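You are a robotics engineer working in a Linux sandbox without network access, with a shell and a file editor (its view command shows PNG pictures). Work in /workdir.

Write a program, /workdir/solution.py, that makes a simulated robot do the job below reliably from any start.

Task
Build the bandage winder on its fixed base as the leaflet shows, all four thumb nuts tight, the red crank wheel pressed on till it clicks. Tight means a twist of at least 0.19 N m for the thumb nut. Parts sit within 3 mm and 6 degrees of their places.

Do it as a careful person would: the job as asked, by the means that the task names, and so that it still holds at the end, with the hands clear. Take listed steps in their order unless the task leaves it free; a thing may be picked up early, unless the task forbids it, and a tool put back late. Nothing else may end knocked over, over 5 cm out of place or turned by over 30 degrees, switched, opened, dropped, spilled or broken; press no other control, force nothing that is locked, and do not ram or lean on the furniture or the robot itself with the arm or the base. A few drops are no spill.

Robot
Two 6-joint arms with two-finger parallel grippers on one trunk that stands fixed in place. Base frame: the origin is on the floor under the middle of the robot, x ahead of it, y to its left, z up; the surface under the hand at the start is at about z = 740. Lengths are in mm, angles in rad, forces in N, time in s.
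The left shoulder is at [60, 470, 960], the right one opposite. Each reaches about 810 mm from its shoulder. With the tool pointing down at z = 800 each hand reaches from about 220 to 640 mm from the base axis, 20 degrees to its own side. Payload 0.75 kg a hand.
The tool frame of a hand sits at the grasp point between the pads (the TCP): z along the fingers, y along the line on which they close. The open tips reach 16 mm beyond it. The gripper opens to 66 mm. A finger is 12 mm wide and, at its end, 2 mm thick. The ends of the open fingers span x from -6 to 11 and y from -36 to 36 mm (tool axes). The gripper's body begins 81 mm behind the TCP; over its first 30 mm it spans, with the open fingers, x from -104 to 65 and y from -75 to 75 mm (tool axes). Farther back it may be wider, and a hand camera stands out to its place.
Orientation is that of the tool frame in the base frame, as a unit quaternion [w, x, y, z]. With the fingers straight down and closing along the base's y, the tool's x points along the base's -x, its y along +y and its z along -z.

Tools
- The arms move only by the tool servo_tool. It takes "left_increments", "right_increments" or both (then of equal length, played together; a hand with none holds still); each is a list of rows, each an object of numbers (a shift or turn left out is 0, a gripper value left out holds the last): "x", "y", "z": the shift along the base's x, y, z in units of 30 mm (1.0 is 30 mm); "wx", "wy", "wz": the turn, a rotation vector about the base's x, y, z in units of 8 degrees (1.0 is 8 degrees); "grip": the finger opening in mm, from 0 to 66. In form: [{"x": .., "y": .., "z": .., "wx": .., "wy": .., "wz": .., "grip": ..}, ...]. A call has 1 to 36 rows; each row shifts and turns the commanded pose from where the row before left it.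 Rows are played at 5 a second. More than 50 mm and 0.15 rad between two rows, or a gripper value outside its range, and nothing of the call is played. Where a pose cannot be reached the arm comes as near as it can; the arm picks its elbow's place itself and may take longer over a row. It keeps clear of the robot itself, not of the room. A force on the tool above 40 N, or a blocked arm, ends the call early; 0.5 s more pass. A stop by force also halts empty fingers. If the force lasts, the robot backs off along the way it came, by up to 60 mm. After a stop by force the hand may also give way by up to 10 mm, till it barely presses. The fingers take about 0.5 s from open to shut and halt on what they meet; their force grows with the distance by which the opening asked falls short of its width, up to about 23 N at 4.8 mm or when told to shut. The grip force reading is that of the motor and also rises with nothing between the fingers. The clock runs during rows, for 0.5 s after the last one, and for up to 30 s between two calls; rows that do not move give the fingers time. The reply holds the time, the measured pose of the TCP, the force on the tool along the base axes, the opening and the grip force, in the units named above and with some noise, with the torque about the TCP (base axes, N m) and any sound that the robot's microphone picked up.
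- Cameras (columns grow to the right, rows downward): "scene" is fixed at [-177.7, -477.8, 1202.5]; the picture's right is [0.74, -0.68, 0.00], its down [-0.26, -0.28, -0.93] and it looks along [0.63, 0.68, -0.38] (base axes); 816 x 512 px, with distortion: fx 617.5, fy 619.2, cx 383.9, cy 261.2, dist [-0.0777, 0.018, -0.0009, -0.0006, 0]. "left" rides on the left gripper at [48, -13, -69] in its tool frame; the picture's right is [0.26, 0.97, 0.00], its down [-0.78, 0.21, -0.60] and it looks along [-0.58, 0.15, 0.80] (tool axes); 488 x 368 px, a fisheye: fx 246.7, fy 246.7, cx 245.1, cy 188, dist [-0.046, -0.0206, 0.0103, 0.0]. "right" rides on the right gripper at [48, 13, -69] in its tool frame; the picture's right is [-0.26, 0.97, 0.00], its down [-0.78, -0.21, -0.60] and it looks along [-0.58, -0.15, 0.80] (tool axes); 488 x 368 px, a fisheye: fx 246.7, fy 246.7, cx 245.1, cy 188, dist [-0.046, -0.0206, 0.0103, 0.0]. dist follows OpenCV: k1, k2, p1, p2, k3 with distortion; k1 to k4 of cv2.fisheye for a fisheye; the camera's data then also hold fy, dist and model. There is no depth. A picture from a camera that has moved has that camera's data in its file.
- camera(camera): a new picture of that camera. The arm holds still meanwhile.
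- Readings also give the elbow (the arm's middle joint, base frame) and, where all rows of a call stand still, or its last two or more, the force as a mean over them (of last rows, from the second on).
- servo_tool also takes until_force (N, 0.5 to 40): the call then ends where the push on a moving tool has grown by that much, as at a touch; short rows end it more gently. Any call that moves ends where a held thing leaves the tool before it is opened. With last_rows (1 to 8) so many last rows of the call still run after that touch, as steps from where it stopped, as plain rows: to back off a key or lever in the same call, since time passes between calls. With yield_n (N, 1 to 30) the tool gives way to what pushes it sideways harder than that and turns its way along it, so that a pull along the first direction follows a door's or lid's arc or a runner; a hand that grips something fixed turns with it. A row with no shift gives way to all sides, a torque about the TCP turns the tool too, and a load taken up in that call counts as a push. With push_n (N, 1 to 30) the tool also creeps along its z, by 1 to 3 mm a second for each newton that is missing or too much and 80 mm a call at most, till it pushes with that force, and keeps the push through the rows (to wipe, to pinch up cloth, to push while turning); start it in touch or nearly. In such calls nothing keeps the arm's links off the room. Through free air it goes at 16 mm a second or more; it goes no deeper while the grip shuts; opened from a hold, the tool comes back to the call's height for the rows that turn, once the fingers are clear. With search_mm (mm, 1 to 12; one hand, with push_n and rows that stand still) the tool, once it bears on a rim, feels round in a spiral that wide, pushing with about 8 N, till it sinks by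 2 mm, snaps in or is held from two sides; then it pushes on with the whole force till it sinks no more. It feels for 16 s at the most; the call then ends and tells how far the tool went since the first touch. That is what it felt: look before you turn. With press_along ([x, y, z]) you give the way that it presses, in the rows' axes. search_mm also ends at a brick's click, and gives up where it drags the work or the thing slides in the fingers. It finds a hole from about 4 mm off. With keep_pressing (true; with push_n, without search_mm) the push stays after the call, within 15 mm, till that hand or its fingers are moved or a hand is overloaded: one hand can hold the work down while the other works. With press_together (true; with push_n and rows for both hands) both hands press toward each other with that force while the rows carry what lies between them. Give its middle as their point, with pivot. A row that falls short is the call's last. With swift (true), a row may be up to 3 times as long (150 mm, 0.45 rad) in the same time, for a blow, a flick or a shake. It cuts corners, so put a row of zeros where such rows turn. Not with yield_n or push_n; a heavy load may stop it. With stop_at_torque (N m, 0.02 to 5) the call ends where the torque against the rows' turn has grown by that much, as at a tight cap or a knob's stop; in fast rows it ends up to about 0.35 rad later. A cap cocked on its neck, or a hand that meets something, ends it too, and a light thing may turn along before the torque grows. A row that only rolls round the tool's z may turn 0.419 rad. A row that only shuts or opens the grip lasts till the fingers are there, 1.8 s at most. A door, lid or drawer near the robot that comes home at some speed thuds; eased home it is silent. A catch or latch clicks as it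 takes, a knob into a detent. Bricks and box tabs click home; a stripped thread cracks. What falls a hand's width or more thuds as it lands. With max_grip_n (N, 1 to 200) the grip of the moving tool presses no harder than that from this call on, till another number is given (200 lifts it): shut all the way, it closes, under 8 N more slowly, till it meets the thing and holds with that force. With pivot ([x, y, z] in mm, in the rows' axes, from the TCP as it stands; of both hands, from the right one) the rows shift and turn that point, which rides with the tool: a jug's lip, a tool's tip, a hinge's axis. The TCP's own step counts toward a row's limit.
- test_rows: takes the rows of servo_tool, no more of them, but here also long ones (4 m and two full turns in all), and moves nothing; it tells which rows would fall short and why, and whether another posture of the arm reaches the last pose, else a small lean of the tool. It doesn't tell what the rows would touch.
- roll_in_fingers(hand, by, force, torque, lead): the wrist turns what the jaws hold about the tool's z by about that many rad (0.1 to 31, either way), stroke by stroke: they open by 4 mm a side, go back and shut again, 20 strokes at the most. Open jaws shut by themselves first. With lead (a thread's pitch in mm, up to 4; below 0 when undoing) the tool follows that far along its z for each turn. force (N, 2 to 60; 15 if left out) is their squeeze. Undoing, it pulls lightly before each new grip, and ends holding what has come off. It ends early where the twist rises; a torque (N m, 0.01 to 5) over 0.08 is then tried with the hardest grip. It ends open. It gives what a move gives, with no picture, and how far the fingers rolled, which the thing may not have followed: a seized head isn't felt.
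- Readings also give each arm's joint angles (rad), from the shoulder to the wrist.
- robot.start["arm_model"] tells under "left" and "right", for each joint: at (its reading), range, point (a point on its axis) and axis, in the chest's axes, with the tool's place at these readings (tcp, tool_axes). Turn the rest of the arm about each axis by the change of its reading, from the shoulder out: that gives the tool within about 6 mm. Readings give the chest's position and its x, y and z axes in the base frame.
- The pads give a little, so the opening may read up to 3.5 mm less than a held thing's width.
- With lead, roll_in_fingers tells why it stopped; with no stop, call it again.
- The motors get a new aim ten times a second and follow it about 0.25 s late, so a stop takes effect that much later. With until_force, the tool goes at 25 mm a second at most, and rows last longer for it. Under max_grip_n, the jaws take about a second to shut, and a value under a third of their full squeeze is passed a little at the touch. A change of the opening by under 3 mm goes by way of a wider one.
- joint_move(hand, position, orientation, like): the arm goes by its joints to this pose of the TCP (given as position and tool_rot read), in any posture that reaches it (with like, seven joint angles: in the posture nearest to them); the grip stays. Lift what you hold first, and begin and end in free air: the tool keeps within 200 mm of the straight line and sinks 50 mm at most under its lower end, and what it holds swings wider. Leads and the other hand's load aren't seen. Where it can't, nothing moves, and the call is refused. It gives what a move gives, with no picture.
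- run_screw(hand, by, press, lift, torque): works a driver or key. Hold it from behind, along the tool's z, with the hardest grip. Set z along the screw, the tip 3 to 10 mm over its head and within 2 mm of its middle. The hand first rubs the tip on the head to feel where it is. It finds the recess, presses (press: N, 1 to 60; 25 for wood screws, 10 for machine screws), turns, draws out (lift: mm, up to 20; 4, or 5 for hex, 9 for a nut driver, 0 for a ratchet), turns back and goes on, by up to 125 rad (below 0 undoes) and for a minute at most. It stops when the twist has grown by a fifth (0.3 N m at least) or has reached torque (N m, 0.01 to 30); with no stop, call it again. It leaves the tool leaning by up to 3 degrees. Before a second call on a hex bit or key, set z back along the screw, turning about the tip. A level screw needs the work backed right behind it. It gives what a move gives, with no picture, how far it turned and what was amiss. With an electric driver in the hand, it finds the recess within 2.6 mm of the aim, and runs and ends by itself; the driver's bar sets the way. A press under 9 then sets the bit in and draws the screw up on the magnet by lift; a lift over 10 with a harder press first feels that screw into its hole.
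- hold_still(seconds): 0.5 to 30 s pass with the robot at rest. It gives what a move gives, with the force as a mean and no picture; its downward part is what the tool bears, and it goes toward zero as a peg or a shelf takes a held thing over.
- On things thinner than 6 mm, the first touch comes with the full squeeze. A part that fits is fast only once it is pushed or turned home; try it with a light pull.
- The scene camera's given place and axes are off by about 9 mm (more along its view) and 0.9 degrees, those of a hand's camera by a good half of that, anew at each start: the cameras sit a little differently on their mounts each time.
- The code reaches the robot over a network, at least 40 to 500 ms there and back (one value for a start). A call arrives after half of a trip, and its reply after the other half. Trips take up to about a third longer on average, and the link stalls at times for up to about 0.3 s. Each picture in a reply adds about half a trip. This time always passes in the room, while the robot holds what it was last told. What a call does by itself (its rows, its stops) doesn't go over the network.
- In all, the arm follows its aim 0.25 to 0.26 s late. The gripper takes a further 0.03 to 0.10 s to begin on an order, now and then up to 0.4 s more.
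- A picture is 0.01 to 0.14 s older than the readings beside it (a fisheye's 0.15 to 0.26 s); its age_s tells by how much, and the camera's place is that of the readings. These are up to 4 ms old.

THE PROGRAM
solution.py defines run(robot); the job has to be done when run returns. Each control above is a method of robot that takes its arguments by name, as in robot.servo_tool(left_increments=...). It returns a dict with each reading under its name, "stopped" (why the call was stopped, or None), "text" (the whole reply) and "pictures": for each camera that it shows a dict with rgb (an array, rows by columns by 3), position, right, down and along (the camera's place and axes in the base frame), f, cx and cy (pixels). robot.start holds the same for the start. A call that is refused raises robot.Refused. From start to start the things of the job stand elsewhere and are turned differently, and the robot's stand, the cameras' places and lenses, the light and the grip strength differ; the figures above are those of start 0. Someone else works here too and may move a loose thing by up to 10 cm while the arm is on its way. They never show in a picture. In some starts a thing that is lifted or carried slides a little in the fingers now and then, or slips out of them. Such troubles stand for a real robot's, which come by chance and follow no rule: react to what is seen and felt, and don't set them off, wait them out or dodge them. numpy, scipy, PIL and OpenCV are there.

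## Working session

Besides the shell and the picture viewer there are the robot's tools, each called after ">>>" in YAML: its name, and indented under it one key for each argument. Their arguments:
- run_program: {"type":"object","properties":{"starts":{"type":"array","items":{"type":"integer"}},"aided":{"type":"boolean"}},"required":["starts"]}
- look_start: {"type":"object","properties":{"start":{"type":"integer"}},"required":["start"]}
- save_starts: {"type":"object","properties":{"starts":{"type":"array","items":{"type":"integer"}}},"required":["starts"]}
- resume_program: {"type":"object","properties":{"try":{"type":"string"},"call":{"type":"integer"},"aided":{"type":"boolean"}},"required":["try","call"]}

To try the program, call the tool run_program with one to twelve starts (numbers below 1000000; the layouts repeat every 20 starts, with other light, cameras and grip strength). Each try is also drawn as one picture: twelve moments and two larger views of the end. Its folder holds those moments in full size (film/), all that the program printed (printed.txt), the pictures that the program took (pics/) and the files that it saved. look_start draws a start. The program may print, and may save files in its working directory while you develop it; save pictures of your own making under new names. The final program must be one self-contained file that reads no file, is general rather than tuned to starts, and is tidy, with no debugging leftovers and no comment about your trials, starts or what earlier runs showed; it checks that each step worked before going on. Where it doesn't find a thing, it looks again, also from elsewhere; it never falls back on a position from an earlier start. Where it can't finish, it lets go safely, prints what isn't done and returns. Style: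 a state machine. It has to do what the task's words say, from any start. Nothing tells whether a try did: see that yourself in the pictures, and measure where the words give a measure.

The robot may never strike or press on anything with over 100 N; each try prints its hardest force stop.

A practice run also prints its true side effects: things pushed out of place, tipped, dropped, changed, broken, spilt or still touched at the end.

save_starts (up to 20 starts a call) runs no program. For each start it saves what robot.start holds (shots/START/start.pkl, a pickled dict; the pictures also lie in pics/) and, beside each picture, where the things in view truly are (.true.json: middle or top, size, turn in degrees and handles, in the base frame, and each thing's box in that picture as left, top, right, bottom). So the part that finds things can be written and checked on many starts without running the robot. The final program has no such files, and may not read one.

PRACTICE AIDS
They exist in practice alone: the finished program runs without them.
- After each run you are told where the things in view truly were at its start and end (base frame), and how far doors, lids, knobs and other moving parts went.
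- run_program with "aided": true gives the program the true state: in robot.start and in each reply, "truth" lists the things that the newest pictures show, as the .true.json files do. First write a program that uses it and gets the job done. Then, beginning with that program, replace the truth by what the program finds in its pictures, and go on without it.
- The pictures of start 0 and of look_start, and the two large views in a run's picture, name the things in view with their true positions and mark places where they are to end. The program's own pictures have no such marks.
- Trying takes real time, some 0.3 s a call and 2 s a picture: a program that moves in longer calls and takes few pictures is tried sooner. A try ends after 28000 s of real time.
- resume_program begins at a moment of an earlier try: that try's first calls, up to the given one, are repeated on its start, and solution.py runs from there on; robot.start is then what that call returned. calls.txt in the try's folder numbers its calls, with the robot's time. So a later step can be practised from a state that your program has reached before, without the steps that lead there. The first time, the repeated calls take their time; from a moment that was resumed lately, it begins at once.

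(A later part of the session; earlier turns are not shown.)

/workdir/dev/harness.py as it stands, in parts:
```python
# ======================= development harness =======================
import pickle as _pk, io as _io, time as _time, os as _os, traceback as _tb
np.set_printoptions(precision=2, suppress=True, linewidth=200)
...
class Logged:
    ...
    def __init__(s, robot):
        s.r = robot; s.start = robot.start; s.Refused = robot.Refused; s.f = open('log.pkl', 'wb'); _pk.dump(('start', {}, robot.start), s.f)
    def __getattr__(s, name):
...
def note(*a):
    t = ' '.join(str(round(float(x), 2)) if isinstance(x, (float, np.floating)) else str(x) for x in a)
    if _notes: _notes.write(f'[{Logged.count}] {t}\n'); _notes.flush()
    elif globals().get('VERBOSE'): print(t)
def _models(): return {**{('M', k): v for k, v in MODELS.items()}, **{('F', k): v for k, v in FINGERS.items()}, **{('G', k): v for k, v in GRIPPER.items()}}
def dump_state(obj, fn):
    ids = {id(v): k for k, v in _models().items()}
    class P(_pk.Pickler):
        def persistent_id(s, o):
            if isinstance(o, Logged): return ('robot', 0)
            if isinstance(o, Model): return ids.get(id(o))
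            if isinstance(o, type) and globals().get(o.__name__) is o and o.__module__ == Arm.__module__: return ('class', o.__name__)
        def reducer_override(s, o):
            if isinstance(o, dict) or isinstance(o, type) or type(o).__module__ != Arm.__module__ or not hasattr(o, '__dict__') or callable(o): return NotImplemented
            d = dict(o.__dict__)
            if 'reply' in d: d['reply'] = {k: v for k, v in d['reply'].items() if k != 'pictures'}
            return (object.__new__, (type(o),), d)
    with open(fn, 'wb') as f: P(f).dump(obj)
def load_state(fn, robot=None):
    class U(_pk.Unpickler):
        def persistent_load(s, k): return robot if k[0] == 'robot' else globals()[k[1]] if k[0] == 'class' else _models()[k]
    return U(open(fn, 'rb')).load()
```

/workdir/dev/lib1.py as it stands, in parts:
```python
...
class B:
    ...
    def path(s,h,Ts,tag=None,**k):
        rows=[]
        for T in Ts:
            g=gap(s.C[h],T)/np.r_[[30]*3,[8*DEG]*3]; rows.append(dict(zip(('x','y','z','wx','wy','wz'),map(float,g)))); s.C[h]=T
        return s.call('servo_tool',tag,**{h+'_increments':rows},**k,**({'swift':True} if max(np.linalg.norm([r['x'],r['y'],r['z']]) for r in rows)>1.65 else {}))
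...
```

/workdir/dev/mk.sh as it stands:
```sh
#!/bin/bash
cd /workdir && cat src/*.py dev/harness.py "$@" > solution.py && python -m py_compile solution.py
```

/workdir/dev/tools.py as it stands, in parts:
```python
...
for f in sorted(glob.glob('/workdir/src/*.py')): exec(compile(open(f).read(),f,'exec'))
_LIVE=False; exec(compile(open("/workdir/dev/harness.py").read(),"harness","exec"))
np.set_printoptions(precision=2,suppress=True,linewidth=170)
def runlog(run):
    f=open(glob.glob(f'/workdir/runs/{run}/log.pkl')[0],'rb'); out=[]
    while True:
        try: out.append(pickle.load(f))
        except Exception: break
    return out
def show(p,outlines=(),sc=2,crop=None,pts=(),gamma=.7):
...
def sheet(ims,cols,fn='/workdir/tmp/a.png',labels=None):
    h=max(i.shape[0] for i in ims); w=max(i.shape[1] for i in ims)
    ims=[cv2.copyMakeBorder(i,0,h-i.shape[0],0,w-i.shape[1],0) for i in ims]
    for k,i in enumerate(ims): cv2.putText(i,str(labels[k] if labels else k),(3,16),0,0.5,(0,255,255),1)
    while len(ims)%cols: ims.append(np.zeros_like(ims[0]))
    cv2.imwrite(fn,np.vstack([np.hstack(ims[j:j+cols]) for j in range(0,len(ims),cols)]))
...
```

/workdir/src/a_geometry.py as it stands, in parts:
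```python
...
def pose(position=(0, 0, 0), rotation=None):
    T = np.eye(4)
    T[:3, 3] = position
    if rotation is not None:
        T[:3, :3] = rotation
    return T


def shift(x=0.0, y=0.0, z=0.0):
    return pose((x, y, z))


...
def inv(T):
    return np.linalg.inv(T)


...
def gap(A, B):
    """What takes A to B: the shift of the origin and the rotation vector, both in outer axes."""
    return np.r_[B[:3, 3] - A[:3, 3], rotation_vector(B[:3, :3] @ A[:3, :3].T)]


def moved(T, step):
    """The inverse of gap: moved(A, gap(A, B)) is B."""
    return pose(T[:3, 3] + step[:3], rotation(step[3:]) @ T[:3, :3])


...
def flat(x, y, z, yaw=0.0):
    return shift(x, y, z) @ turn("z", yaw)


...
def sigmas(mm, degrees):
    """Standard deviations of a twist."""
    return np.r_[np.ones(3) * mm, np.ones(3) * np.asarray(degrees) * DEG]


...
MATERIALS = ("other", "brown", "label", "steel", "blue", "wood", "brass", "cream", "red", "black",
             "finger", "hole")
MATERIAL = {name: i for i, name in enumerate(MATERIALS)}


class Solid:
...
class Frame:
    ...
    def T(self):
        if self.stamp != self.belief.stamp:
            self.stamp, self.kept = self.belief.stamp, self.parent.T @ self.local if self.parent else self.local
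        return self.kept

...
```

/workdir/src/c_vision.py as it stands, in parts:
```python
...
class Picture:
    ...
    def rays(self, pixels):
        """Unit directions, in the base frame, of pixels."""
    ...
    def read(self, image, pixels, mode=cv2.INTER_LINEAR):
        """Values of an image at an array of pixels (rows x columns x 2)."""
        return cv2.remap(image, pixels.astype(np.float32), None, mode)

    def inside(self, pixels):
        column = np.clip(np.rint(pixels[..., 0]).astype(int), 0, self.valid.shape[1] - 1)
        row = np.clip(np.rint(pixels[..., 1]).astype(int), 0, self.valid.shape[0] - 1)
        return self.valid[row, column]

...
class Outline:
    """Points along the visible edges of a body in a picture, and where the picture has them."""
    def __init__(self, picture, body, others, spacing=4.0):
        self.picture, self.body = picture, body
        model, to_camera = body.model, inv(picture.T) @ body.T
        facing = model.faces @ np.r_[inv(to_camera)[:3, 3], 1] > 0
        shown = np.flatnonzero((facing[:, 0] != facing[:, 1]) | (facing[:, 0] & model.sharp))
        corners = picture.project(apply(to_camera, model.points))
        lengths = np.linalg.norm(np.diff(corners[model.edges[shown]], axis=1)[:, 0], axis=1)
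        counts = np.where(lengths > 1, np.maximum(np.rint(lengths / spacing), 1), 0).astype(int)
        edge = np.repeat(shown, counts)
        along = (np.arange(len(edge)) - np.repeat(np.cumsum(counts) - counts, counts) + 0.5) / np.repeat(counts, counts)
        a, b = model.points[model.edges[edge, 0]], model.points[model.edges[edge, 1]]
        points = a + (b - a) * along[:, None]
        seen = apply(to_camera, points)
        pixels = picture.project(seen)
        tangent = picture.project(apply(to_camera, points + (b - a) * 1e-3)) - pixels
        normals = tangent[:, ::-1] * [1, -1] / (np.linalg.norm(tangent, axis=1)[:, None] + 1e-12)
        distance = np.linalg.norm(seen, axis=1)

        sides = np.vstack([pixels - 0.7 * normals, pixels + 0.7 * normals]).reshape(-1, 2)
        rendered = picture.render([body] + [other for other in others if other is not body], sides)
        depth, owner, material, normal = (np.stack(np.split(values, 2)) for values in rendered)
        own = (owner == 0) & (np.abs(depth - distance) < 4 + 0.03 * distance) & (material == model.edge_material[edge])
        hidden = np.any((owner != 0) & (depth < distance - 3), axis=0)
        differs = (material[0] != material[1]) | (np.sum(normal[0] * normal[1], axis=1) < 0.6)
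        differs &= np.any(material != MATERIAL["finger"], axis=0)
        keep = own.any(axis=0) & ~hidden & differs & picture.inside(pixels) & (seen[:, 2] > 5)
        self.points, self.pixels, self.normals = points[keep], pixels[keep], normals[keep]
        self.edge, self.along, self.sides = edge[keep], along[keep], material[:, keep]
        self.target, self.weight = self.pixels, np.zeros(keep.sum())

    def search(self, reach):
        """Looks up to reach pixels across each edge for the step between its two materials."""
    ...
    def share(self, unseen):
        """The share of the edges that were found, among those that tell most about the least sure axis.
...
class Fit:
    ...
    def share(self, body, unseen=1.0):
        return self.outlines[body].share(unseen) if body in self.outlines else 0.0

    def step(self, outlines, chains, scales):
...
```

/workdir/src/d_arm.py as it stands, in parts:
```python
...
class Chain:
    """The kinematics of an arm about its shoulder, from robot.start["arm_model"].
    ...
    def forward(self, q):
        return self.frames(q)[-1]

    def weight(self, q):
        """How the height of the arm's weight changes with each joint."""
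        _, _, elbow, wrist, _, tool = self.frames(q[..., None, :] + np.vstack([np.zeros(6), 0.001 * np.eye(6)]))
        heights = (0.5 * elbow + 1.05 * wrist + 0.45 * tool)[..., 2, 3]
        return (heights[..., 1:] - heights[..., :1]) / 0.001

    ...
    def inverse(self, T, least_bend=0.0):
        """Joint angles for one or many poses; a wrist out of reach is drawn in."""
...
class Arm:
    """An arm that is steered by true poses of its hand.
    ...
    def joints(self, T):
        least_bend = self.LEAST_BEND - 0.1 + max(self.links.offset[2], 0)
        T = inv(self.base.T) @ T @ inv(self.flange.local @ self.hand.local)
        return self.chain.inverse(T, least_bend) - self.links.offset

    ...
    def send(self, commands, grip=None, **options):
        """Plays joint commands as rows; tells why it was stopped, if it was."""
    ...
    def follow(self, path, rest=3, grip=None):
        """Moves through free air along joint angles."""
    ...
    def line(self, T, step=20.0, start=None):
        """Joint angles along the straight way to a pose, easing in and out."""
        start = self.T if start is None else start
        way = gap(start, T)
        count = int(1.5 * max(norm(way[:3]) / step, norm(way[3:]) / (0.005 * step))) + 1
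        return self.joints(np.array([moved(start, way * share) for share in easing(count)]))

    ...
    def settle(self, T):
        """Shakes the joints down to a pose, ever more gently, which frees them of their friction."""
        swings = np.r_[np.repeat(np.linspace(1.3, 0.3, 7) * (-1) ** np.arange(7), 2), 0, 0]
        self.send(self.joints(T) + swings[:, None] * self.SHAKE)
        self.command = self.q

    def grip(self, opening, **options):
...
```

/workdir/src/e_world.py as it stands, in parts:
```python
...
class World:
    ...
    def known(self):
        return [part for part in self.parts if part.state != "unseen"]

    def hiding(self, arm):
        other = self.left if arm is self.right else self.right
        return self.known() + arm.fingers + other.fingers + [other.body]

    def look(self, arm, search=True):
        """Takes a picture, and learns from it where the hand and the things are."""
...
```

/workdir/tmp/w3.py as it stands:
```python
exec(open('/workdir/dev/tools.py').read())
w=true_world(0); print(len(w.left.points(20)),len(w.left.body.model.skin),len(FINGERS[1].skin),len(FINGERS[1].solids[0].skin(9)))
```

>>> run_program:
  starts: [10,11,12,13]
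  aided: true

```text
start 10: the program ran to its end; ended at 176 s after 59 calls; force stops 0; side effects: none; picture: runs/008_start10/film.png
truly, at the start (base frame, mm): winder cheek middle [552.0, -76.0, 768.0], turned -102.0 degrees; brass bearing middle [401.0, 291.0, 750.0], turned -3.0 degrees; clamp bar middle [501.0, -172.0, 746.0], turned 67.0 degrees; winder cheek middle [269.0, 58.0, 768.0], turned 33.0 degrees; brass bearing middle [372.0, 380.0, 750.0], turned -122.0 degrees; clamp bar middle [568.0, -296.0, 746.0], turned 130.0 degrees; guide roller middle [462.0, 332.0, 760.0], turned 2.0 degrees; guide roller middle [502.0, 333.0, 760.0], turned 2.0 degrees; guide roller middle [542.0, 334.0, 760.0], turned 2.0 degrees; winder spindle middle [582.0, 325.0, 761.0], turned 2.0 degrees; thumb nut middle [335.0, -200.0, 748.0], turned 148.0 degrees; thumb nut middle [317.0, 190.0, 748.0], turned 29.0 degrees; thumb nut middle [421.0, -277.0, 748.0], turned -125.0 degrees; thumb nut middle [356.0, -303.0, 748.0], turned 147.0 degrees; crank wheel middle [267.0, 360.0, 762.0], turned 112.0 degrees; notched rest middle [523.0, 334.0, 751.0], turned -88.0 degrees
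truly, at the end (base frame, mm): winder cheek middle [364.0, -68.0, 768.0], turned -92.0 degrees; brass bearing middle [401.0, 291.0, 750.0], turned -3.0 degrees; clamp bar middle [501.0, -172.0, 746.0], turned 67.0 degrees; winder cheek middle [269.0, 58.0, 768.0], turned 33.0 degrees; clamp bar middle [568.0, -296.0, 746.0], turned 130.0 degrees; guide roller middle [462.0, 332.0, 760.0], turned 2.0 degrees; guide roller middle [502.0, 333.0, 760.0], turned 2.0 degrees; guide roller middle [542.0, 334.0, 760.0], turned 2.0 degrees; winder spindle middle [582.0, 325.0, 761.0], turned 2.0 degrees; thumb nut middle [335.0, -200.0, 748.0], turned 148.0 degrees; thumb nut middle [317.0, 190.0, 748.0], turned 29.0 degrees; thumb nut middle [421.0, -277.0, 748.0], turned -125.0 degrees; thumb nut middle [356.0, -303.0, 748.0], turned 147.0 degrees; crank wheel middle [267.0, 360.0, 762.0], turned 112.0 degrees; solution cup middle [330.0, -435.0, 758.0], turned -90.0 degrees; tank seal middle [330.0, -530.0, 747.0], turned -90.0 degrees

start 11: the program ran to its end; ended at 81 s after 28 calls; force stops 0; side effects: none; picture: runs/008_start11/film.png
truly, at the start (base frame, mm): winder cheek middle [570.0, -16.0, 768.0], turned 83.0 degrees; brass bearing middle [287.0, 217.0, 750.0], turned -172.0 degrees; clamp bar middle [526.0, -171.0, 746.0], turned 72.0 degrees; winder cheek middle [445.0, -92.0, 768.0], turned -90.0 degrees; brass bearing middle [312.0, 96.0, 750.0], turned -11.0 degrees; clamp bar middle [354.0, -260.0, 746.0], turned 97.0 degrees; guide roller middle [467.0, 322.0, 760.0], turned 20.0 degrees; guide roller middle [505.0, 336.0, 760.0], turned 20.0 degrees; guide roller middle [542.0, 350.0, 760.0], turned 20.0 degrees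; winder spindle middle [583.0, 354.0, 761.0], turned 20.0 degrees; thumb nut middle [324.0, 39.0, 748.0], turned -39.0 degrees; thumb nut middle [384.0, -180.0, 748.0], turned 23.0 degrees; thumb nut middle [544.0, -258.0, 748.0], turned -48.0 degrees; thumb nut middle [330.0, -103.0, 748.0], turned 25.0 degrees; crank wheel middle [529.0, 498.0, 762.0], turned 97.0 degrees; notched rest middle [524.0, 343.0, 751.0], turned -70.0 degrees
truly, at the end (base frame, mm): winder cheek middle [570.0, -16.0, 768.0], turned 83.0 degrees; brass bearing middle [287.0, 217.0, 750.0], turned -172.0 degrees; clamp bar middle [526.0, -171.0, 746.0], turned 72.0 degrees; winder cheek middle [354.0, -10.0, 768.0], turned -90.0 degrees; brass bearing middle [312.0, 96.0, 750.0], turned -11.0 degrees; clamp bar middle [354.0, -260.0, 746.0], turned 97.0 degrees; guide roller middle [467.0, 322.0, 760.0], turned 20.0 degrees; guide roller middle [505.0, 336.0, 760.0], turned 20.0 degrees; guide roller middle [542.0, 350.0, 760.0], turned 20.0 degrees; winder spindle middle [583.0, 354.0, 761.0], turned 20.0 degrees; thumb nut middle [324.0, 39.0, 748.0], turned -39.0 degrees; thumb nut middle [384.0, -180.0, 748.0], turned 23.0 degrees; thumb nut middle [544.0, -258.0, 748.0], turned -48.0 degrees; thumb nut middle [330.0, -103.0, 748.0], turned 25.0 degrees; crank wheel middle [529.0, 498.0, 762.0], turned 97.0 degrees; solution cup middle [380.0, -385.0, 758.0], turned -90.0 degrees

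start 12: the program ran to its end; ended at 166 s after 60 calls; force stops 0; side effects: bw cheek is still touched; picture: runs/008_start12/film.png
truly, at the start (base frame, mm): winder cheek middle [606.0, -78.0, 768.0], turned 103.0 degrees; brass bearing middle [373.0, 100.0, 750.0], turned 152.0 degrees; clamp bar middle [544.0, -207.0, 746.0], turned 91.0 degrees; winder cheek middle [623.0, -130.0, 768.0], turned -91.0 degrees; brass bearing middle [687.0, 153.0, 750.0], turned -6.0 degrees; clamp bar middle [642.0, -308.0, 746.0], turned -121.0 degrees; guide roller middle [469.0, 292.0, 760.0], turned -1.0 degrees; guide roller middle [509.0, 291.0, 760.0], turned -1.0 degrees; guide roller middle [549.0, 291.0, 760.0], turned -1.0 degrees; winder spindle middle [589.0, 280.0, 761.0], turned -1.0 degrees; thumb nut middle [413.0, -138.0, 748.0], turned -71.0 degrees; thumb nut middle [363.0, -250.0, 748.0], turned 48.0 degrees; thumb nut middle [464.0, -88.0, 748.0], turned 45.0 degrees; thumb nut middle [487.0, -279.0, 748.0], turned -67.0 degrees; crank wheel middle [404.0, 187.0, 762.0], turned -5.0 degrees; notched rest middle [529.0, 291.0, 751.0], turned -91.0 degrees
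truly, at the end (base frame, mm): winder cheek middle [606.0, -78.0, 768.0], turned 103.0 degrees; brass bearing middle [373.0, 100.0, 750.0], turned 152.0 degrees; clamp bar middle [544.0, -207.0, 746.0], turned 91.0 degrees; winder cheek middle [538.0, 141.0, 860.0], turned -89.0 degrees; brass bearing middle [687.0, 153.0, 750.0], turned -6.0 degrees; clamp bar middle [642.0, -308.0, 746.0], turned -121.0 degrees; guide roller middle [469.0, 292.0, 760.0], turned -1.0 degrees; guide roller middle [509.0, 291.0, 760.0], turned -1.0 degrees; guide roller middle [549.0, 291.0, 760.0], turned -1.0 degrees; winder spindle middle [589.0, 280.0, 761.0], turned -1.0 degrees; thumb nut middle [413.0, -138.0, 748.0], turned -71.0 degrees; thumb nut middle [363.0, -250.0, 748.0], turned 48.0 degrees; thumb nut middle [464.0, -88.0, 748.0], turned 45.0 degrees; thumb nut middle [487.0, -279.0, 748.0], turned -67.0 degrees; crank wheel middle [404.0, 187.0, 762.0], turned -5.0 degrees; notched rest middle [529.0, 291.0, 751.0], turned -91.0 degrees

start 13: the program crashed; ended at 127 s after 47 calls; force stops 0; side effects: bw cheek is still touched; bw cheek does not stay where it was left; picture: runs/008_start13/film.png
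truly, at the start (base frame, mm): winder cheek middle [523.0, -47.0, 768.0], turned -79.0 degrees; brass bearing middle [323.0, 409.0, 750.0], turned -12.0 degrees; clamp bar middle [538.0, -123.0, 746.0], turned 88.0 degrees; winder cheek middle [360.0, -235.0, 768.0], turned 17.0 degrees; brass bearing middle [312.0, 14.0, 750.0], turned 60.0 degrees; clamp bar middle [534.0, -246.0, 746.0], turned 9.0 degrees; guide roller middle [524.0, 353.0, 760.0], turned -1.0 degrees; guide roller middle [564.0, 353.0, 760.0], turned -1.0 degrees; guide roller middle [604.0, 352.0, 760.0], turned -1.0 degrees; winder spindle middle [644.0, 341.0, 761.0], turned -1.0 degrees; thumb nut middle [628.0, 80.0, 748.0], turned 54.0 degrees; thumb nut middle [286.0, 129.0, 748.0], turned 55.0 degrees; thumb nut middle [301.0, -67.0, 748.0], turned 137.0 degrees; thumb nut middle [464.0, -291.0, 748.0], turned -59.0 degrees; crank wheel middle [369.0, 295.0, 762.0], turned -58.0 degrees; solution cup middle [380.0, -385.0, 758.0], turned -90.0 degrees
truly, at the end (base frame, mm): winder cheek middle [523.0, -47.0, 768.0], turned -79.0 degrees; brass bearing middle [323.0, 409.0, 750.0], turned -12.0 degrees; clamp bar middle [538.0, -123.0, 746.0], turned 88.0 degrees; winder cheek middle [491.0, 189.0, 873.0], turned -89.0 degrees; brass bearing middle [312.0, 14.0, 750.0], turned 60.0 degrees; clamp bar middle [534.0, -246.0, 746.0], turned 9.0 degrees; guide roller middle [524.0, 353.0, 760.0], turned -1.0 degrees; guide roller middle [564.0, 353.0, 760.0], turned -1.0 degrees; guide roller middle [604.0, 352.0, 760.0], turned -1.0 degrees; winder spindle middle [644.0, 341.0, 761.0], turned -1.0 degrees; thumb nut middle [628.0, 80.0, 748.0], turned 54.0 degrees; thumb nut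 middle [286.0, 129.0, 748.0], turned 55.0 degrees; thumb nut middle [301.0, -67.0, 748.0], turned 137.0 degrees; thumb nut middle [464.0, -291.0, 748.0], turned -59.0 degrees; crank wheel middle [369.0, 295.0, 762.0], turned -58.0 degrees; notched rest middle [585.0, 352.0, 751.0], turned -91.0 degrees
Traceback (most recent call last):
  File "solution.py", line 1479, in run
    job.aim(lambda: seat(pl.handling.depth+7),(.5,.5,2.5))
    ~~~~~~~^^^^^^^^^^^^^^^^^^^^^^^^^^^^^^^^^^^^^^^^^^^^^^^
  File "solution.py", line 1401, in aim
    raise Trouble(f"the {part.kind} is not in the fingers as it should be")
<run_path>.Trouble: the cheek is not in the fingers as it should be
```

```bash
cd /workdir; for i in 10 11 12 13; do echo == $i; grep -v "identify" runs/008_start$i/notes.txt | cut -c1-170; done
```

```text
== 10
[0] STATE survey left cheek 0 2
[20] unseen ['rack', 'roller', 'roller', 'bearing', 'spindle', 'wheel']
[20] STATE choose left cheek 36 18
[20] route left cheek 4.04 right False [514.92 -66.42 790.76] [ 0.49 -0.09 -0.87]
[20] STATE pick left cheek 36 19
[23] seen loose [1.52 0.81 0.   0.   0.   0.  ]
[25] near 0.56 [-0.39 -0.94 -2.   -0.25  0.14  0.13]
[27] at [-0.2  -1.13 -0.52 -0.31  0.14 -0.11]
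[28] width 15.5 21.0
[29] STATE stop_over left cheek 36 21
[29] stopover inf [ 290. -280.  740.] 90.0
[32] load 1 0.33 [-0.69  0.38  0.65  0.39 -0.31  0.12]
[32] load 4 0.36 [-0.71  0.41  0.68  0.37 -0.32  0.1 ]
[35] down [-0.79 -0.48  1.29  0.01  0.1  -0.1 ]
[38] STATE choose left cheek 36 25
[38] route left cheek 2.8 right False [ 291.54 -288.66  794.  ] [ 0.  0. -1.]
[38] STATE pick left cheek 36 25
[41] seen loose [-0.17  0.08  0.    0.    0.    0.12]
[43] near 0.5 [ 0.06 -0.32 -0.57  0.33 -0.04  0.05]
[44] at [-0.16  1.37  0.32  0.02  0.29 -0.02]
[45] width 15.3 21.0
[46] STATE stop_over left cheek 36 28
[46] stopover 4.43 [350. -70. 740.] 0.0
[48] load 1 0.42 [-0.69  0.22  0.99  0.45 -0.74  0.03]
[48] load 4 0.43 [-0.83  0.18  1.14  0.46 -0.84  0.  ]
[51] down [ 0.07 -0.65  0.89  0.28 -0.   -0.27]
[54] STATE choose left cheek 36 31
[54] route left cheek 2.44 left True [364.28 -67.73 794.64] [ 0.45 -0.   -0.89]
[55] STATE pick left cheek 36 32
[57] seen unseen [ 7.56 11.64  0.    0.    0.    5.36]
[57] TROUBLE the cheek is not where it was
[57] STATE choose left cheek 168 34
[57] route left cheek 6.3 left True [257.29  58.26 794.  ] [ 0. -0. -1.]
[57] STATE pick left cheek 168 34
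[59] seen unseen [ 121.64  -91.82    0.     -0.     -0.   -123.2 ]
[59] TROUBLE the cheek is not where it was
[59] STATE choose left cheek 176 36
== 11
[0] STATE survey left cheek 0 2
[20] unseen []
[20] STATE choose left cheek 40 24
[20] route left cheek 2.8 right False [433.89 -91.24 794.  ] [ 0. -0. -1.]
[20] STATE pick left cheek 40 24
[22] seen loose [0.16 0.16 0.   0.   0.   0.11]
[24] near 0.77 [-0.05  1.11  0.65  0.31  0.08  0.01]
[25] at [ 0.83 -0.19  0.33  0.01  0.02 -0.18]
[26] width 15.2 19.9
[27] STATE stop_over left cheek 40 25
[27] stopover 0.46 [350. -10. 740.] 0.0
[28] TROUBLE the right arm was stopped: stopped in row 18 (right hand): the held thing left the tool; the commanded pose is now the measured one
== 12
[0] STATE survey left cheek 0 2
[20] unseen ['rack', 'roller', 'spindle']
[20] STATE choose left cheek 37 21
[20] route left cheek 4.4 right False [ 585.85 -114.82  790.76] [ 0.5   0.01 -0.87]
[20] STATE pick left cheek 37 22
[23] seen loose [-0.7  -0.05  0.    0.    0.   -0.03]
[25] near 0.69 [ 1.12 -0.97 -1.3  -0.11  0.31  0.03]
[28] at [-0.68 -1.05  0.09  0.    0.08  0.08]
[29] width 15.5 33.3
[30] STATE stop_over left cheek 37 25
[30] stopover 0.77 [320.  50. 740.] 120.0
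[33] load 1 0.49 [-0.51  0.32 -0.52 -0.48 -0.02 -0.12]
[33] load 4 0.5 [-0.3   0.35 -0.62 -0.5   0.16 -0.11]
[36] down [-0.32 -0.77  1.09 -0.25  0.33 -0.15]
[39] STATE choose left cheek 37 27
[39] route left cheek 0.61 left True [327.48  36.55 794.  ] [ 0. -0. -1.]
[40] STATE pick left cheek 37 27
[42] seen loose [ 0.67  0.52  0.    0.    0.   -0.9 ]
[44] near 0.68 [-0.07  0.36  1.04  0.12  0.1   0.03]
[47] at [-0.51  4.68 -2.8   0.48  0.17 -0.12]
[48] width 15.1 32.8
[51] load 1 0.56 [-2.5   0.65 -0.18 -0.46 -0.72  0.48]
[51] aim 0.58 0.75 [-0.69 -9.23 -7.38  1.79  1.58  0.3 ] [ 0.91 11.38  9.86]
[52] settled [ 0.08  1.68 -2.42  0.36 -0.11 -0.16]
[53] load 1 0.59 [-0.01  0.06  0.02 -0.06 -0.02 -0.05]
[53] aim 0.59 0.77 [ 0.43  1.4  -1.9   0.47  0.06 -0.25] [0.53 1.76 2.04]
[54] settled [-0.12  0.31 -0.87 -0.09 -0.05  0.23]
[55] load 1 0.59 [ 0.01 -0.01 -0.02  0.   -0.   -0.03]
[55] aim 0.59 0.62 [ 0.25  0.19 -0.76 -0.08 -0.05  0.2 ] [0.28 0.56 0.84]
[56] settled [ 1.85 -1.82  2.7  -0.21 -0.4  -0.31]
[57] load 1 0.58 [-0.73 -0.23  0.25  0.23 -0.9  -0.16]
[57] aim 0.58 0.77 [ 2.83 -2.21  3.19 -0.48 -1.29 -0.48] [2.93 2.92 5.13]
[58] settled [-1.25  1.88  5.17 -0.15  0.1   0.44]
[59] lowered [-0.44  0.23 -5.22  0.42  0.22 -0.05] [12.3 -9.7 -0.5]
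[60] load 1 0.6 [ 0.05 -0.03 -0.07  0.06  0.02  0.01]
[60] lowered [-0.41  0.22 -5.33  0.31  0.29  0.01] [12.3 -9.7 -0.5]
== 13
[0] STATE survey left cheek 0 2
[20] unseen []
[20] STATE choose left cheek 40 23
[20] route left cheek 2.8 right False [ 363.23 -247.25  794.  ] [-0.  0. -1.]
[20] STATE pick left cheek 40 23
[22] seen loose [-0.01  0.41  0.    0.    0.    0.11]
[24] near 0.6 [ 1.04 -0.02  0.79 -0.13  0.14  0.23]
[25] at [ 0.17  0.28 -0.65  0.   -0.29 -0.14]
[26] width 15.4 24.1
[27] STATE stop_over left cheek 40 25
[27] stopover 1.65 [350. -40. 740.] 90.0
[29] load 1 0.63 [ 0.2  -0.31 -0.48  0.25 -0.17  0.12]
[32] down [-0.7   0.12  0.05 -0.18  0.14  0.47]
[35] STATE choose left cheek 40 29
[35] route left cheek 0.57 left True [350.39 -46.45 793.19] [-0.   -0.17 -0.98]
[36] STATE pick left cheek 40 29
[38] seen loose [-0.1   0.12  0.    0.    0.   -0.28]
[40] near 0.54 [-1.22 -0.51 -0.74 -0.04  0.47 -0.02]
[43] at [-0.9   0.28 -1.89 -0.22  0.15 -0.2 ]
[44] width 15.2 23.9
[47] load 1 0.17 [-0.44 -0.56  0.31 -0.08 -0.84  0.54]
[47] load 4 0.19 [-0.61 -0.61  0.48 -0.15 -1.02  0.36]
[47] aim 0.0 0.92 [-0.77 -0.53 -2.57  0.22 -0.23 -0.25] [1.03 1.11 2.93]
```

```bash
cd /workdir; python - <<'E'
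s=open('dev/harness.py').read()
s=s.replace("with open(fn, 'wb') as f: P(f).dump(obj)","with _gz.open(fn, 'wb', 1) as f: P(f).dump(obj)").replace("U(open(fn, 'rb'))","U(_gz.open(fn, 'rb') if open(fn,'rb').read(2)==b'\\x1f\\x8b' else open(fn,'rb'))").replace("import pickle as _pk,","import gzip as _gz, pickle as _pk,")
s+='''if _notes:
    _os.makedirs('pre', exist_ok=True); _look = World.look
    def _spy(self, arm, *a, **k):
        dump_state(self, f'pre/{Logged.count + 1:04d}.pkl'); return _look(self, arm, *a, **k)
    World.look = _spy
'''
open('dev/harness.py','w').write(s)
E
cat >> dev/tools.py <<'E'
class Feed:
    def camera(s,camera): return s.now
def relook(run,n,search=False,log=None):
    """world after redoing the look of call n"""
    log=log or runlog(run); r=Feed(); base=log[0][1].get('base',0); name,k,r.now=log[n-base]; assert name=='camera',name
    fn=f'/workdir/runs/{run}/pre/{n:04d}.pkl'
    if os.path.exists(fn): w=load_state(fn,r)
    else:
        c=[f for f in sorted(glob.glob(f'/workdir/runs/{run}/state_*')) if int(f.split('state_')[1][:4])<n][-1]; w=load_state(c,r).world
        for a in w.arms: a.read(log[n-1][2] if log[n-1][0]!='camera' else log[n-2][2])
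    a=w.left if k['camera']=='left' else w.right
    return w,a,w.look(a,search)
def overlay(w,a,p,**k): return show(p,[Outline(p,b,w.hiding(a)).search(2) for b in w.known()],**k)
E
cat > tmp/v.py <<'E'
exec(open('/workdir/dev/tools.py').read())
VERBOSE=True; ims=[]; lab=[]; sc=2; search=False
for arg in sys.argv[1:]:
    if arg.startswith('sc='): sc=float(arg[3:]); continue
    if arg=='search': search=True; continue
    run,ns=arg.split(':'); run=run.replace('_','_start'); log=runlog(run)
    for n in map(int,ns.split(',')):
        w,a,f=relook(run,n,search,log); ims.append(overlay(w,a,f.picture,sc=sc,crop=(0,0,488,368))); lab.append(f'{run}:{n}')
        print(run,n,{b.kind:round(f.share(b),2) for b in f.outlines})
sheet(ims,min(len(ims),2 if sc>1.2 else 4),labels=lab)
E
OMP_NUM_THREADS=1 python tmp/v.py sc=1.7 008_13:47,29 008_12:55 008_10:32
```

```text
008_start13 47 {'plate': 0.32, 'rack': 0.39, 'roller': 0.47, 'spindle': 0.39, 'bar': 0.14, 'wheel': 0.58}
load 1 0.63 [ 0.2  -0.31 -0.48  0.25 -0.17  0.12]
008_start13 29 {'plate': 0.56, 'cheek': 0.63, 'nut': 0.96, 'wheel': 0.72}
008_start12 55 {'plate': 0.55, 'cheek': 0.82, 'bar': 0.71, 'nut': 0.94}
load 1 0.33 [-0.69  0.38  0.65  0.39 -0.31  0.12]
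load 4 0.36 [-0.71  0.41  0.68  0.37 -0.32  0.1 ]
008_start10 32 {'cheek': 0.33, 'nut': 0.73}
```

View /workdir/tmp/a.png

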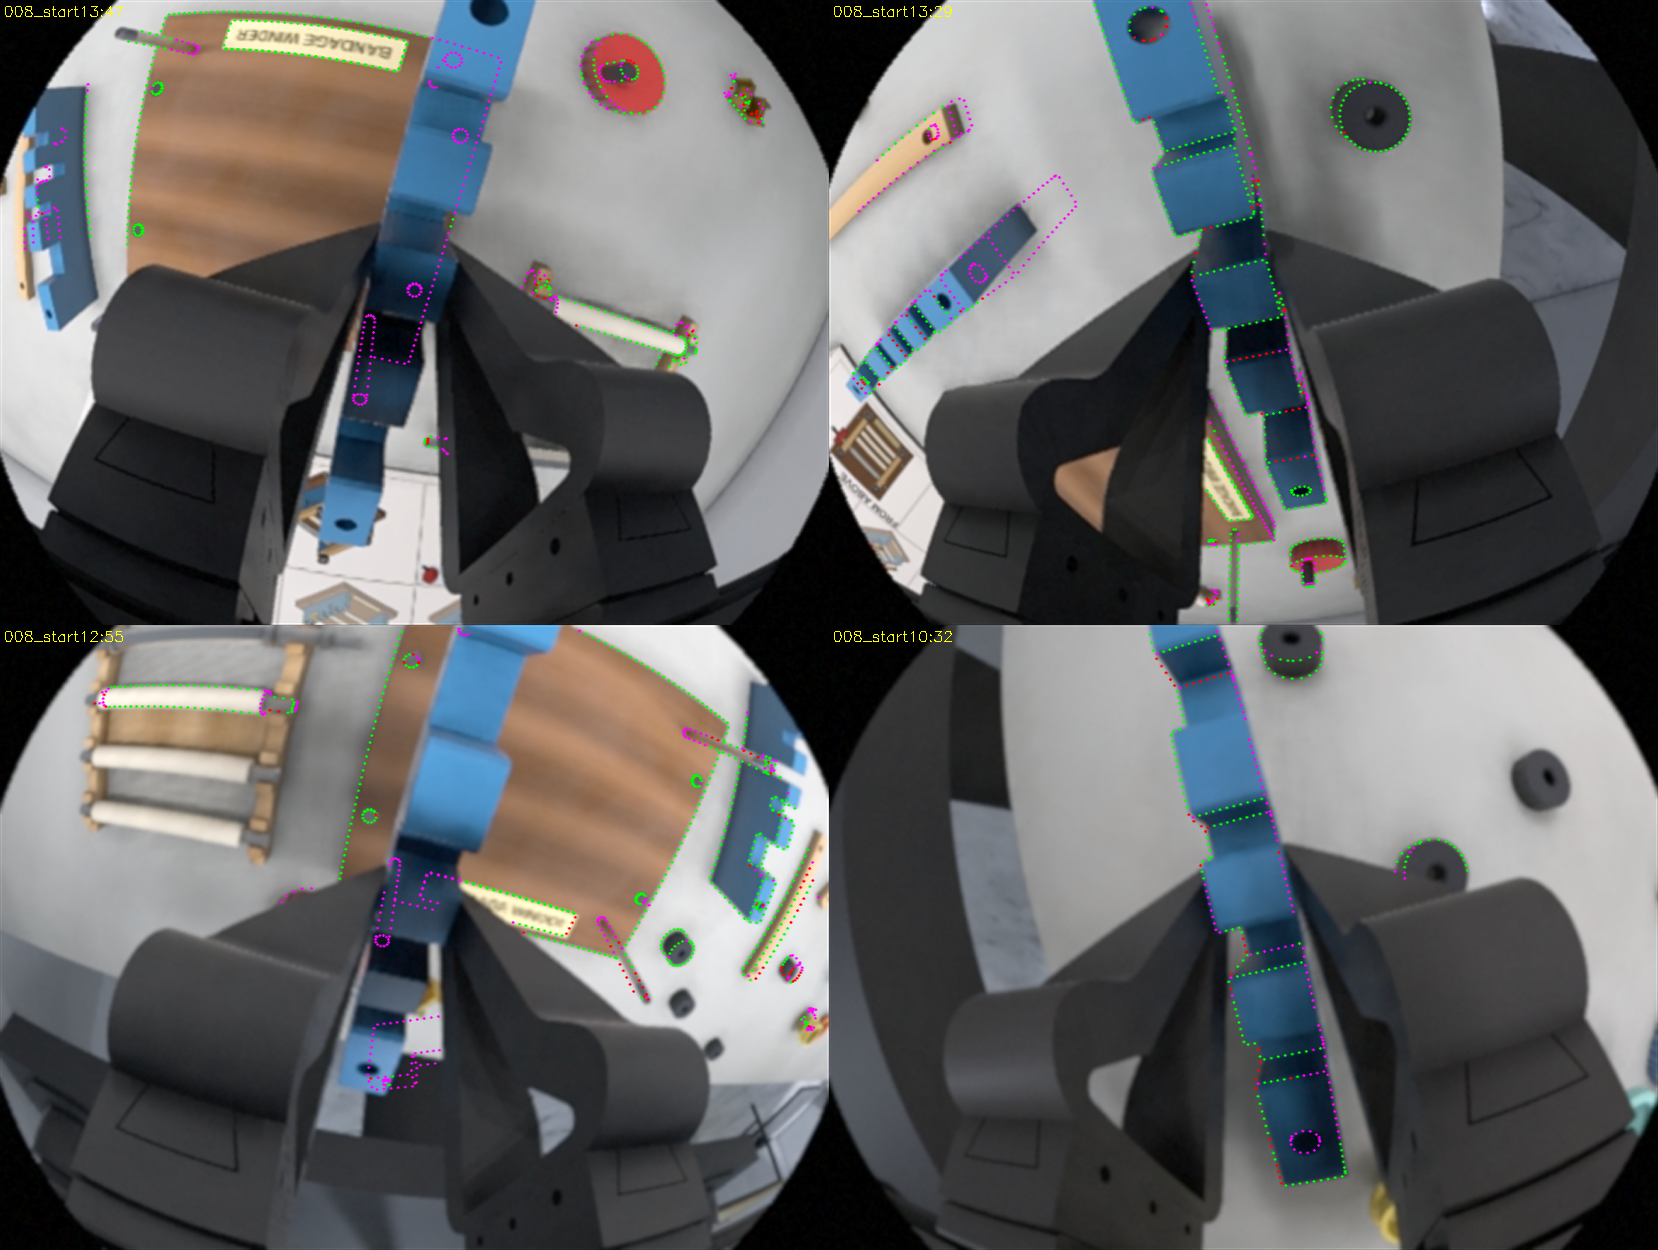

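```bash
cd /workdir; cat >> dev/tools.py <<'E'
def track_commands(run,side):
    """yields call number, dead-reckoned joint commands of all rows (less sag), measured q"""
    log=runlog(run); st=log[0][2]; ch=Chain(st,side)
    def rd(o):
        w,x,y,z=o[side+'_tool_rot']; return inv(ch.shoulder)@pose(o[side+'_position'],Rotation.from_quat([x,y,z,w]).as_matrix())
    q=ch.inverse(rd(st)); C=ch.forward(q+Arm.SAG*ch.weight(q))
    for n,(name,k,o) in enumerate(log):
        if name=='servo_tool' and side+'_increments' in k:
            Cs=[]
            for r in k[side+'_increments']:
                C=moved(C,np.array([r.get(a,0) for a in ('x','y','z','wx','wy','wz')])*sigmas(30,8)); Cs.append(C)
            c=ch.inverse(np.array(Cs)); yield n,c-Arm.SAG*ch.weight(c),ch.inverse(rd(o)),o
            if o['stopped']: C=rd(o)
E
cat > tmp/w4.py <<'E'
exec(open('/workdir/dev/tools.py').read())
np.set_printoptions(precision=1,suppress=True)
last=None
for n,c,q,o in track_commands(sys.argv[1],sys.argv[2]):
    if last is not None and n>=int(sys.argv[3]): print(n,len(c),'dc',(c[-1]-last[0])*1000,'dq',(q-last[1])*1000,'lag',(c[-1]-q)*1000)
    last=c[-1],q
print(q)
E
python tmp/w4.py 008_start12 left 40;python tmp/w4.py 008_start10 right 20
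```

```text
41 27 dc [  811.2  1218.3 -1013.8     1.4  -154.9  -243.7] dq [  810.5  1181.4 -1027.3    -2.   -142.   -238.9] lag [  2.6  13.7  19.4   2.1 -12.8  -1.3]
43 7 dc [   9.2   40.8   77.   -21.7 -113.1   -1.3] dq [   8.4   40.8   80.5  -19.2 -118.7   -2.7] lag [ 3.4 13.7 15.9 -0.4 -7.2  0.2]
45 6 dc [ -0.1  34.2  12.1   0.2 -43.9  -0.1] dq [  0.4  29.9  12.5   1.1 -41.5  -3.8] lag [ 2.8 18.  15.5 -1.4 -9.6  3.8]
46 3 dc [-6.6  2.5  0.  -0.6 -1.2  8.4] dq [-1.9  6.5  6.  -4.5 -1.6  6.2] lag [-1.8 14.   9.5  2.5 -9.2  6. ]
47 3 dc [  6.  -39.9 -18.4   8.5   0.1  -7.6] dq [  4.1   1.  -24.1   5.8   5.5   2. ] lag [  0.  -26.9  15.2   5.2 -14.5  -3.5]
48 2 dc [0. 0. 0. 0. 0. 0.] dq [ 0.9 -1.4  1.4  0.9 -7.   0.8] lag [ -0.9 -25.5  13.8   4.2  -7.5  -4.4]
49 9 dc [ -0.  -45.7 -26.6  -0.   68.5   2.3] dq [ -0.1 -41.1 -11.1   1.2  63.6  -5.3] lag [ -0.8 -30.   -1.7   3.   -2.6   3.2]
50 33 dc [ -378.7    31.3  -247.1   -14.3   227.6 -2421.6] dq [ -376.8   -19.7  -250.5   -14.1   216.7 -2419.2] lag [-2.7 21.   1.8  2.7  8.3  0.9]
52 16 dc [  20.8   63.7 -138.2   -6.6   92.4   22.1] dq [  18.3   82.2 -136.1   -3.    92.9   25.1] lag [-0.2  2.5 -0.4 -1.   7.7 -2.2]
54 16 dc [ 0.2  5.7 -4.1 -5.9  4.1 -4. ] dq [  0.7   8.9 -12.9  -6.7  11.3  -7.6] lag [-0.8 -0.6  8.4 -0.2  0.5  1.4]
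56 16 dc [-0.8 -1.2  4.8  0.6 -5.1  2.8] dq [-1.9 -3.1 16.9  1.8 -7.5  7.2] lag [ 0.3  1.3 -3.7 -1.4  3.  -2.9]
58 16 dc [  3.1 -14.8  18.2  -6.9 -26.5  -4.2] dq [  5.7  -1.7  11.4  -9.9 -32.7  -9.1] lag [ -2.3 -11.8   3.1   1.6   9.2   1.9]
59 9 dc [ -5.7 -24.6  50.7   6.  -40.7   8.5] dq [ -4.4 -16.1  45.3   6.5 -36.7   4.7] lag [ -3.6 -20.4   8.5   1.1   5.1   5.6]
[ 0.7  0.8  0.9 -0.1  1.4 -2.5]
21 36 dc [-191.4   68.6  481.   531.1 -742.5 2221.3] dq [-193.3   69.   466.   529.7 -740.3 2220.5] lag [ 0.5 21.1  0.1 -4.8  7.4  1.6]
22 1 dc [0. 0. 0. 0. 0. 0.] dq [-0.1  2.2 -3.7 -1.5  3.9  1.9] lag [ 0.5 18.9  3.8 -3.3  3.5 -0.3]
24 7 dc [ 37.4 115.3 -84.7  -6.6 -37.7   5.7] dq [ 32.4 113.3 -73.1  -3.3 -37.8  -2. ] lag [ 5.5 21.  -7.8 -6.6  3.7  7.3]
26 7 dc [  8.8  50.4 -21.4  13.1 -26.8 -11. ] dq [ 13.1  48.6 -17.8   4.3 -34.7  -0.8] lag [  1.3  22.9 -11.4   2.2  11.5  -2.9]
27 3 dc [-8.8  1.5 -1.7  2.  11.1 -2.8] dq [-4.3  0.7 -0.9  2.6  1.4 -5.1] lag [ -3.2  23.7 -12.2   1.6  21.3  -0.6]
28 2 dc [0. 0. 0. 0. 0. 0.] dq [ -2.1   8.8 -17.1   2.4  17.5   1.2] lag [-1.2 14.9  4.8 -0.8  3.8 -1.8]
29 9 dc [  0.  -78.9 -23.6 -19.6  64.2  39.3] dq [ -1.2 -37.6  -3.7 -11.   54.6  29.6] lag [  0.1 -26.4 -15.1  -9.3  13.4   7.9]
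30 36 dc [  318.2  -763.5   709.2  -691.8   119.8 -1955.4] dq [  309.5  -764.4   691.   -691.1   129.5 -1954.3] lag [  8.7 -25.5   3.1 -10.    3.7   6.8]
31 34 dc [ 224.   -24.2  899.1 -858.7 -628.  -938.5] dq [ 231.4  -51.7  891.6 -869.1 -619.5 -933. ] lag [ 1.4  2.  10.7  0.4 -4.8  1.3]
33 4 dc [  -8.1   55.1    8.1 -117.8  -28.5  142.8] dq [  -7.6   58.1    5.6 -117.3  -25.3  136.9] lag [ 0.9 -1.  13.2 -0.1 -7.9  7.2]
34 3 dc [ 10.  -39.3   1.2  -3.7  -2.8   9.8] dq [  3.2  -6.4   6.7 -23.1 -10.   39. ] lag [  7.7 -33.8   7.6  19.3  -0.7 -21.9]
35 7 dc [  1.3  76.1 -15.9 -43.4 -10.2  47.7] dq [  1.4  33.8  -6.7 -25.8  -5.6  26.9] lag [ 7.6  8.4 -1.6  1.7 -5.3 -1.2]
36 2 dc [0. 0. 0. 0. 0. 0.] dq [ 6.4  7.5 -1.4 -7.5  0.4  6.3] lag [ 1.2  0.9 -0.2  9.2 -5.7 -7.5]
37 10 dc [  56.5 -222.3   -4.4  280.   123.  -284. ] dq [  52.9 -198.5    1.1  278.   112.  -284.5] lag [  4.8 -22.9  -5.7  11.2   5.3  -6.9]
39 36 dc [-401.6  -23.3 -294.2  905.3  303.2 1971.9] dq [-396.6  -58.1 -286.1  923.3  294.2 1949.9] lag [ -0.2  11.9 -13.9  -6.7  14.3  15.1]
40 7 dc [  -3.8   61.9   48.4    0.1 -101.7   22.3] dq [ -7.1  67.   32.6  -1.9 -97.3  28.3] lag [ 3.1  6.8  2.  -4.8 10.   9. ]
42 7 dc [  -4.7  120.8   37.4    7.3 -161.3   -9.4] dq [  -7.2  121.9   28.     8.2 -148.9  -12.9] lag [ 5.7  5.6 11.4 -5.6 -2.5 12.5]
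44 7 dc [  8.3  64.6  13.8 -12.2 -80.9  14.7] dq [  5.1  62.3  20.1  -1.3 -90.3   7.4] lag [  8.8   7.9   5.2 -16.6   6.9  19.9]
45 2 dc [0. 0. 0. 0. 0. 0.] dq [ 0.6  1.   1.1 -0.4 -4.1  2.3] lag [  8.2   6.9   4.1 -16.1  11.   17.5]
46 9 dc [  -0.  -124.7  -28.4    2.3  104.    -1.4] dq [  0.7 -89.6 -18.6  -2.  100.3   2.3] lag [  7.5 -28.1  -5.8 -11.8  14.6  13.8]
47 33 dc [ -295.8   561.7  -863.8    21.3   344.6 -1876.3] dq [ -287.3   524.1  -885.1    11.4   369.4 -1865. ] lag [ -0.9   9.5  15.5  -2.  -10.1   2.5]
49 4 dc [ 12.9  22.    8.1 -27.2 -30.   24.1] dq [ 10.5  23.4   2.7 -28.2 -29.3  24. ] lag [  1.5   8.1  20.9  -1.1 -10.9   2.6]
50 3 dc [-8.2  0.   2.7  9.9 -0.5 -9.2] dq [-3.6 -1.   8.2  9.4 -6.2 -8.2] lag [-3.1  9.1 15.5 -0.6 -5.2  1.5]
51 7 dc [  0.   16.6 -13.4  -9.  -15.8   9. ] dq [ -1.8  17.4 -10.5  -0.8  -1.3   4.6] lag [ -1.3   8.3  12.5  -8.9 -19.7   5.9]
52 2 dc [0. 0. 0. 0. 0. 0.] dq [ -0.3  -0.3   1.6  -1.7 -12.8  -1.3] lag [-1.   8.6 11.  -7.1 -6.9  7.3]
53 10 dc [   4.4 -122.2  -31.4    6.4  111.    -8.6] dq [ -0.5 -82.7 -24.6  -1.6 111.3  -2.8] lag [  3.9 -30.9   4.2   0.8  -7.3   1.5]
55 25 dc [  715.3 -1142.8   914.9     6.8   251.    715. ] dq [  700.7 -1156.7   923.3    12.6   229.5   697.8] lag [ 18.4 -17.   -4.1  -5.   14.2  18.7]
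[-0.2 -0.5  2.3  0.   1.4 -0.2]
```

```bash
cd /workdir; python - <<'E'
s=open('src/c_vision.py').read()
s=s.replace('''        keep = own.any(axis=0) & ~hidden & differs & picture.inside(pixels) & (seen[:, 2] > 5)
''','''        glancing = np.abs(np.sum(normal * picture.rays(pixels), axis=2)) < 0.17
        material[glancing & np.isin(material, GLOSSY)] = MATERIAL["other"]
        differs &= np.any(material != MATERIAL["other"], axis=0)
        keep = own.any(axis=0) & ~hidden & differs & picture.inside(pixels) & (seen[:, 2] > 5)
''')
open('src/c_vision.py','w').write(s)
s=open('src/a_geometry.py').read()
s=s.replace('''MATERIAL = {name: i for i, name in enumerate(MATERIALS)}
''','''MATERIAL = {name: i for i, name in enumerate(MATERIALS)}
GLOSSY = [MATERIAL[name] for name in ("brown", "blue", "wood")]     # these mirror at a glancing angle
''')
open('src/a_geometry.py','w').write(s)
s=open('src/d_arm.py').read()
s=s.replace('''        self.send(self.joints(T) + swings[:, None] * self.SHAKE)
        self.command = self.q
''','''        self.send(self.joints(T) + swings[:, None] * self.SHAKE)
        self.command = self.command + 0.4 * (self.q - self.command)
''')
open('src/d_arm.py','w').write(s)
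E
cat > dev/base.py <<'E'
def drive(job,state,until):
    while state not in until:
        note('STATE',state,job.step.name if job.todo else '', round(job.arm.reply['time']) if job.arm else 0,round(_time.process_time()))
        job.next=state; dump_state(job,f'state_{Logged.count:04d}_{state}.pkl')
        try: state=getattr(job,state)()
        except Trouble as e:
            note('TROUBLE',e); job.failures+=1; state='choose'
            if job.failures>2 or job.arm.load: return None
    return state
def resume(robot,fn):
    import glob
    fn=glob.glob('/workdir/runs/'+fn)[0]; Logged.count=int(fn.split('state_')[1][:4]); r=Logged(robot); job=load_state(fn,r); return r,job
def g6(a,b): return gap(a,b)/sigmas(1,1)
E
sed -i "s/_pk.dump(('start', {}, robot.start), s.f)/_pk.dump(('start', {'base': Logged.count}, robot.start), s.f)/" dev/harness.py
sed -i 's#dev/harness.py "$@"#dev/harness.py dev/base.py "$@"#' dev/mk.sh
cat > dev/x3.py <<'E'
def run(robot):
    r,job=resume(robot,'008_start12/state_0060_low.pkl')
    arm,part,pl=job.arm,job.part,job.planner
    seat=lambda h: job.seat@shift(z=h)
    H=lambda T: T@inv(part.local)
    D=pl.handling.depth
    def rep(t): note(t,g6(seat(0),part.T),arm.force,(arm.command-arm.q)*1000)
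    arm.follow(arm.line(H(seat(D-15)),3)); rep('deeper')
    arm.follow(arm.line(H(seat(D+10)),5)); rep('up')
    for off in ((0,0,0),(1.5,0,0),(0,1.5,0),(-2.5,0,0),(0,-2.5,0),(0,0,1.5)):
        O=flat(off[0],off[1],0,off[2])
        arm.settle(H(seat(D+8)@O)); job.world.look(arm,False); rep(f'hover{off}')
        arm.follow(arm.line(H(seat(D-14)@O),3)); rep('  down')
        if g6(seat(0),part.T)[2]>D-6:
            s=arm.send([arm.command]*2,push_n=8,search_mm=5); rep('  search'); note(arm.reply['text'][:400]); arm.command=arm.q
        job.world.look(arm,False); rep('  seen')
        arm.follow(arm.line(shift(z=D+10-g6(seat(0),part.T)[2])@arm.T,6)); rep('  up')
E
dev/mk.sh dev/x3.py; OMP_NUM_THREADS=1 python tmp/v.py sc=1.7 008_10:32; tail -3 runs/008_start12/calls.txt | cut -c1-200
```

```text
load 1 0.53 [-0.64  0.7   0.62  0.16 -0.26  0.01]
008_start10 32 {'cheek': 0.6, 'nut': 0.73}
58 163.3 s servo_tool
59 165.7 s servo_tool
60 165.8 s camera
```

>>> resume_program:
  try: "008_start12"
  call: 60
  aided: true

```text
start 12: the program ran to its end; ended at 293 s after 36 calls; force stops 0; side effects: bw cheek is still touched; picture: runs/009_start12/film.png
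truly, at the start (base frame, mm): winder cheek middle [606.0, -78.0, 768.0], turned 103.0 degrees; brass bearing middle [373.0, 100.0, 750.0], turned 152.0 degrees; clamp bar middle [544.0, -207.0, 746.0], turned 91.0 degrees; winder cheek middle [623.0, -130.0, 768.0], turned -91.0 degrees; brass bearing middle [687.0, 153.0, 750.0], turned -6.0 degrees; clamp bar middle [642.0, -308.0, 746.0], turned -121.0 degrees; guide roller middle [469.0, 292.0, 760.0], turned -1.0 degrees; guide roller middle [509.0, 291.0, 760.0], turned -1.0 degrees; guide roller middle [549.0, 291.0, 760.0], turned -1.0 degrees; winder spindle middle [589.0, 280.0, 761.0], turned -1.0 degrees; thumb nut middle [413.0, -138.0, 748.0], turned -71.0 degrees; thumb nut middle [363.0, -250.0, 748.0], turned 48.0 degrees; thumb nut middle [464.0, -88.0, 748.0], turned 45.0 degrees; thumb nut middle [487.0, -279.0, 748.0], turned -67.0 degrees; crank wheel middle [404.0, 187.0, 762.0], turned -5.0 degrees; notched rest middle [529.0, 291.0, 751.0], turned -91.0 degrees
truly, at the end (base frame, mm): winder cheek middle [606.0, -78.0, 768.0], turned 103.0 degrees; brass bearing middle [373.0, 100.0, 750.0], turned 152.0 degrees; clamp bar middle [544.0, -207.0, 746.0], turned 91.0 degrees; winder cheek middle [539.0, 136.0, 870.0], turned -86.0 degrees; brass bearing middle [687.0, 153.0, 750.0], turned -6.0 degrees; clamp bar middle [642.0, -308.0, 746.0], turned -121.0 degrees; guide roller middle [469.0, 292.0, 760.0], turned -1.0 degrees; guide roller middle [509.0, 291.0, 760.0], turned -1.0 degrees; guide roller middle [549.0, 291.0, 760.0], turned -1.0 degrees; winder spindle middle [589.0, 280.0, 761.0], turned -1.0 degrees; thumb nut middle [413.0, -138.0, 748.0], turned -71.0 degrees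; thumb nut middle [363.0, -250.0, 748.0], turned 48.0 degrees; thumb nut middle [464.0, -88.0, 748.0], turned 45.0 degrees; thumb nut middle [487.0, -279.0, 748.0], turned -67.0 degrees; crank wheel middle [404.0, 187.0, 762.0], turned -5.0 degrees; notched rest middle [529.0, 291.0, 751.0], turned -91.0 degrees
```

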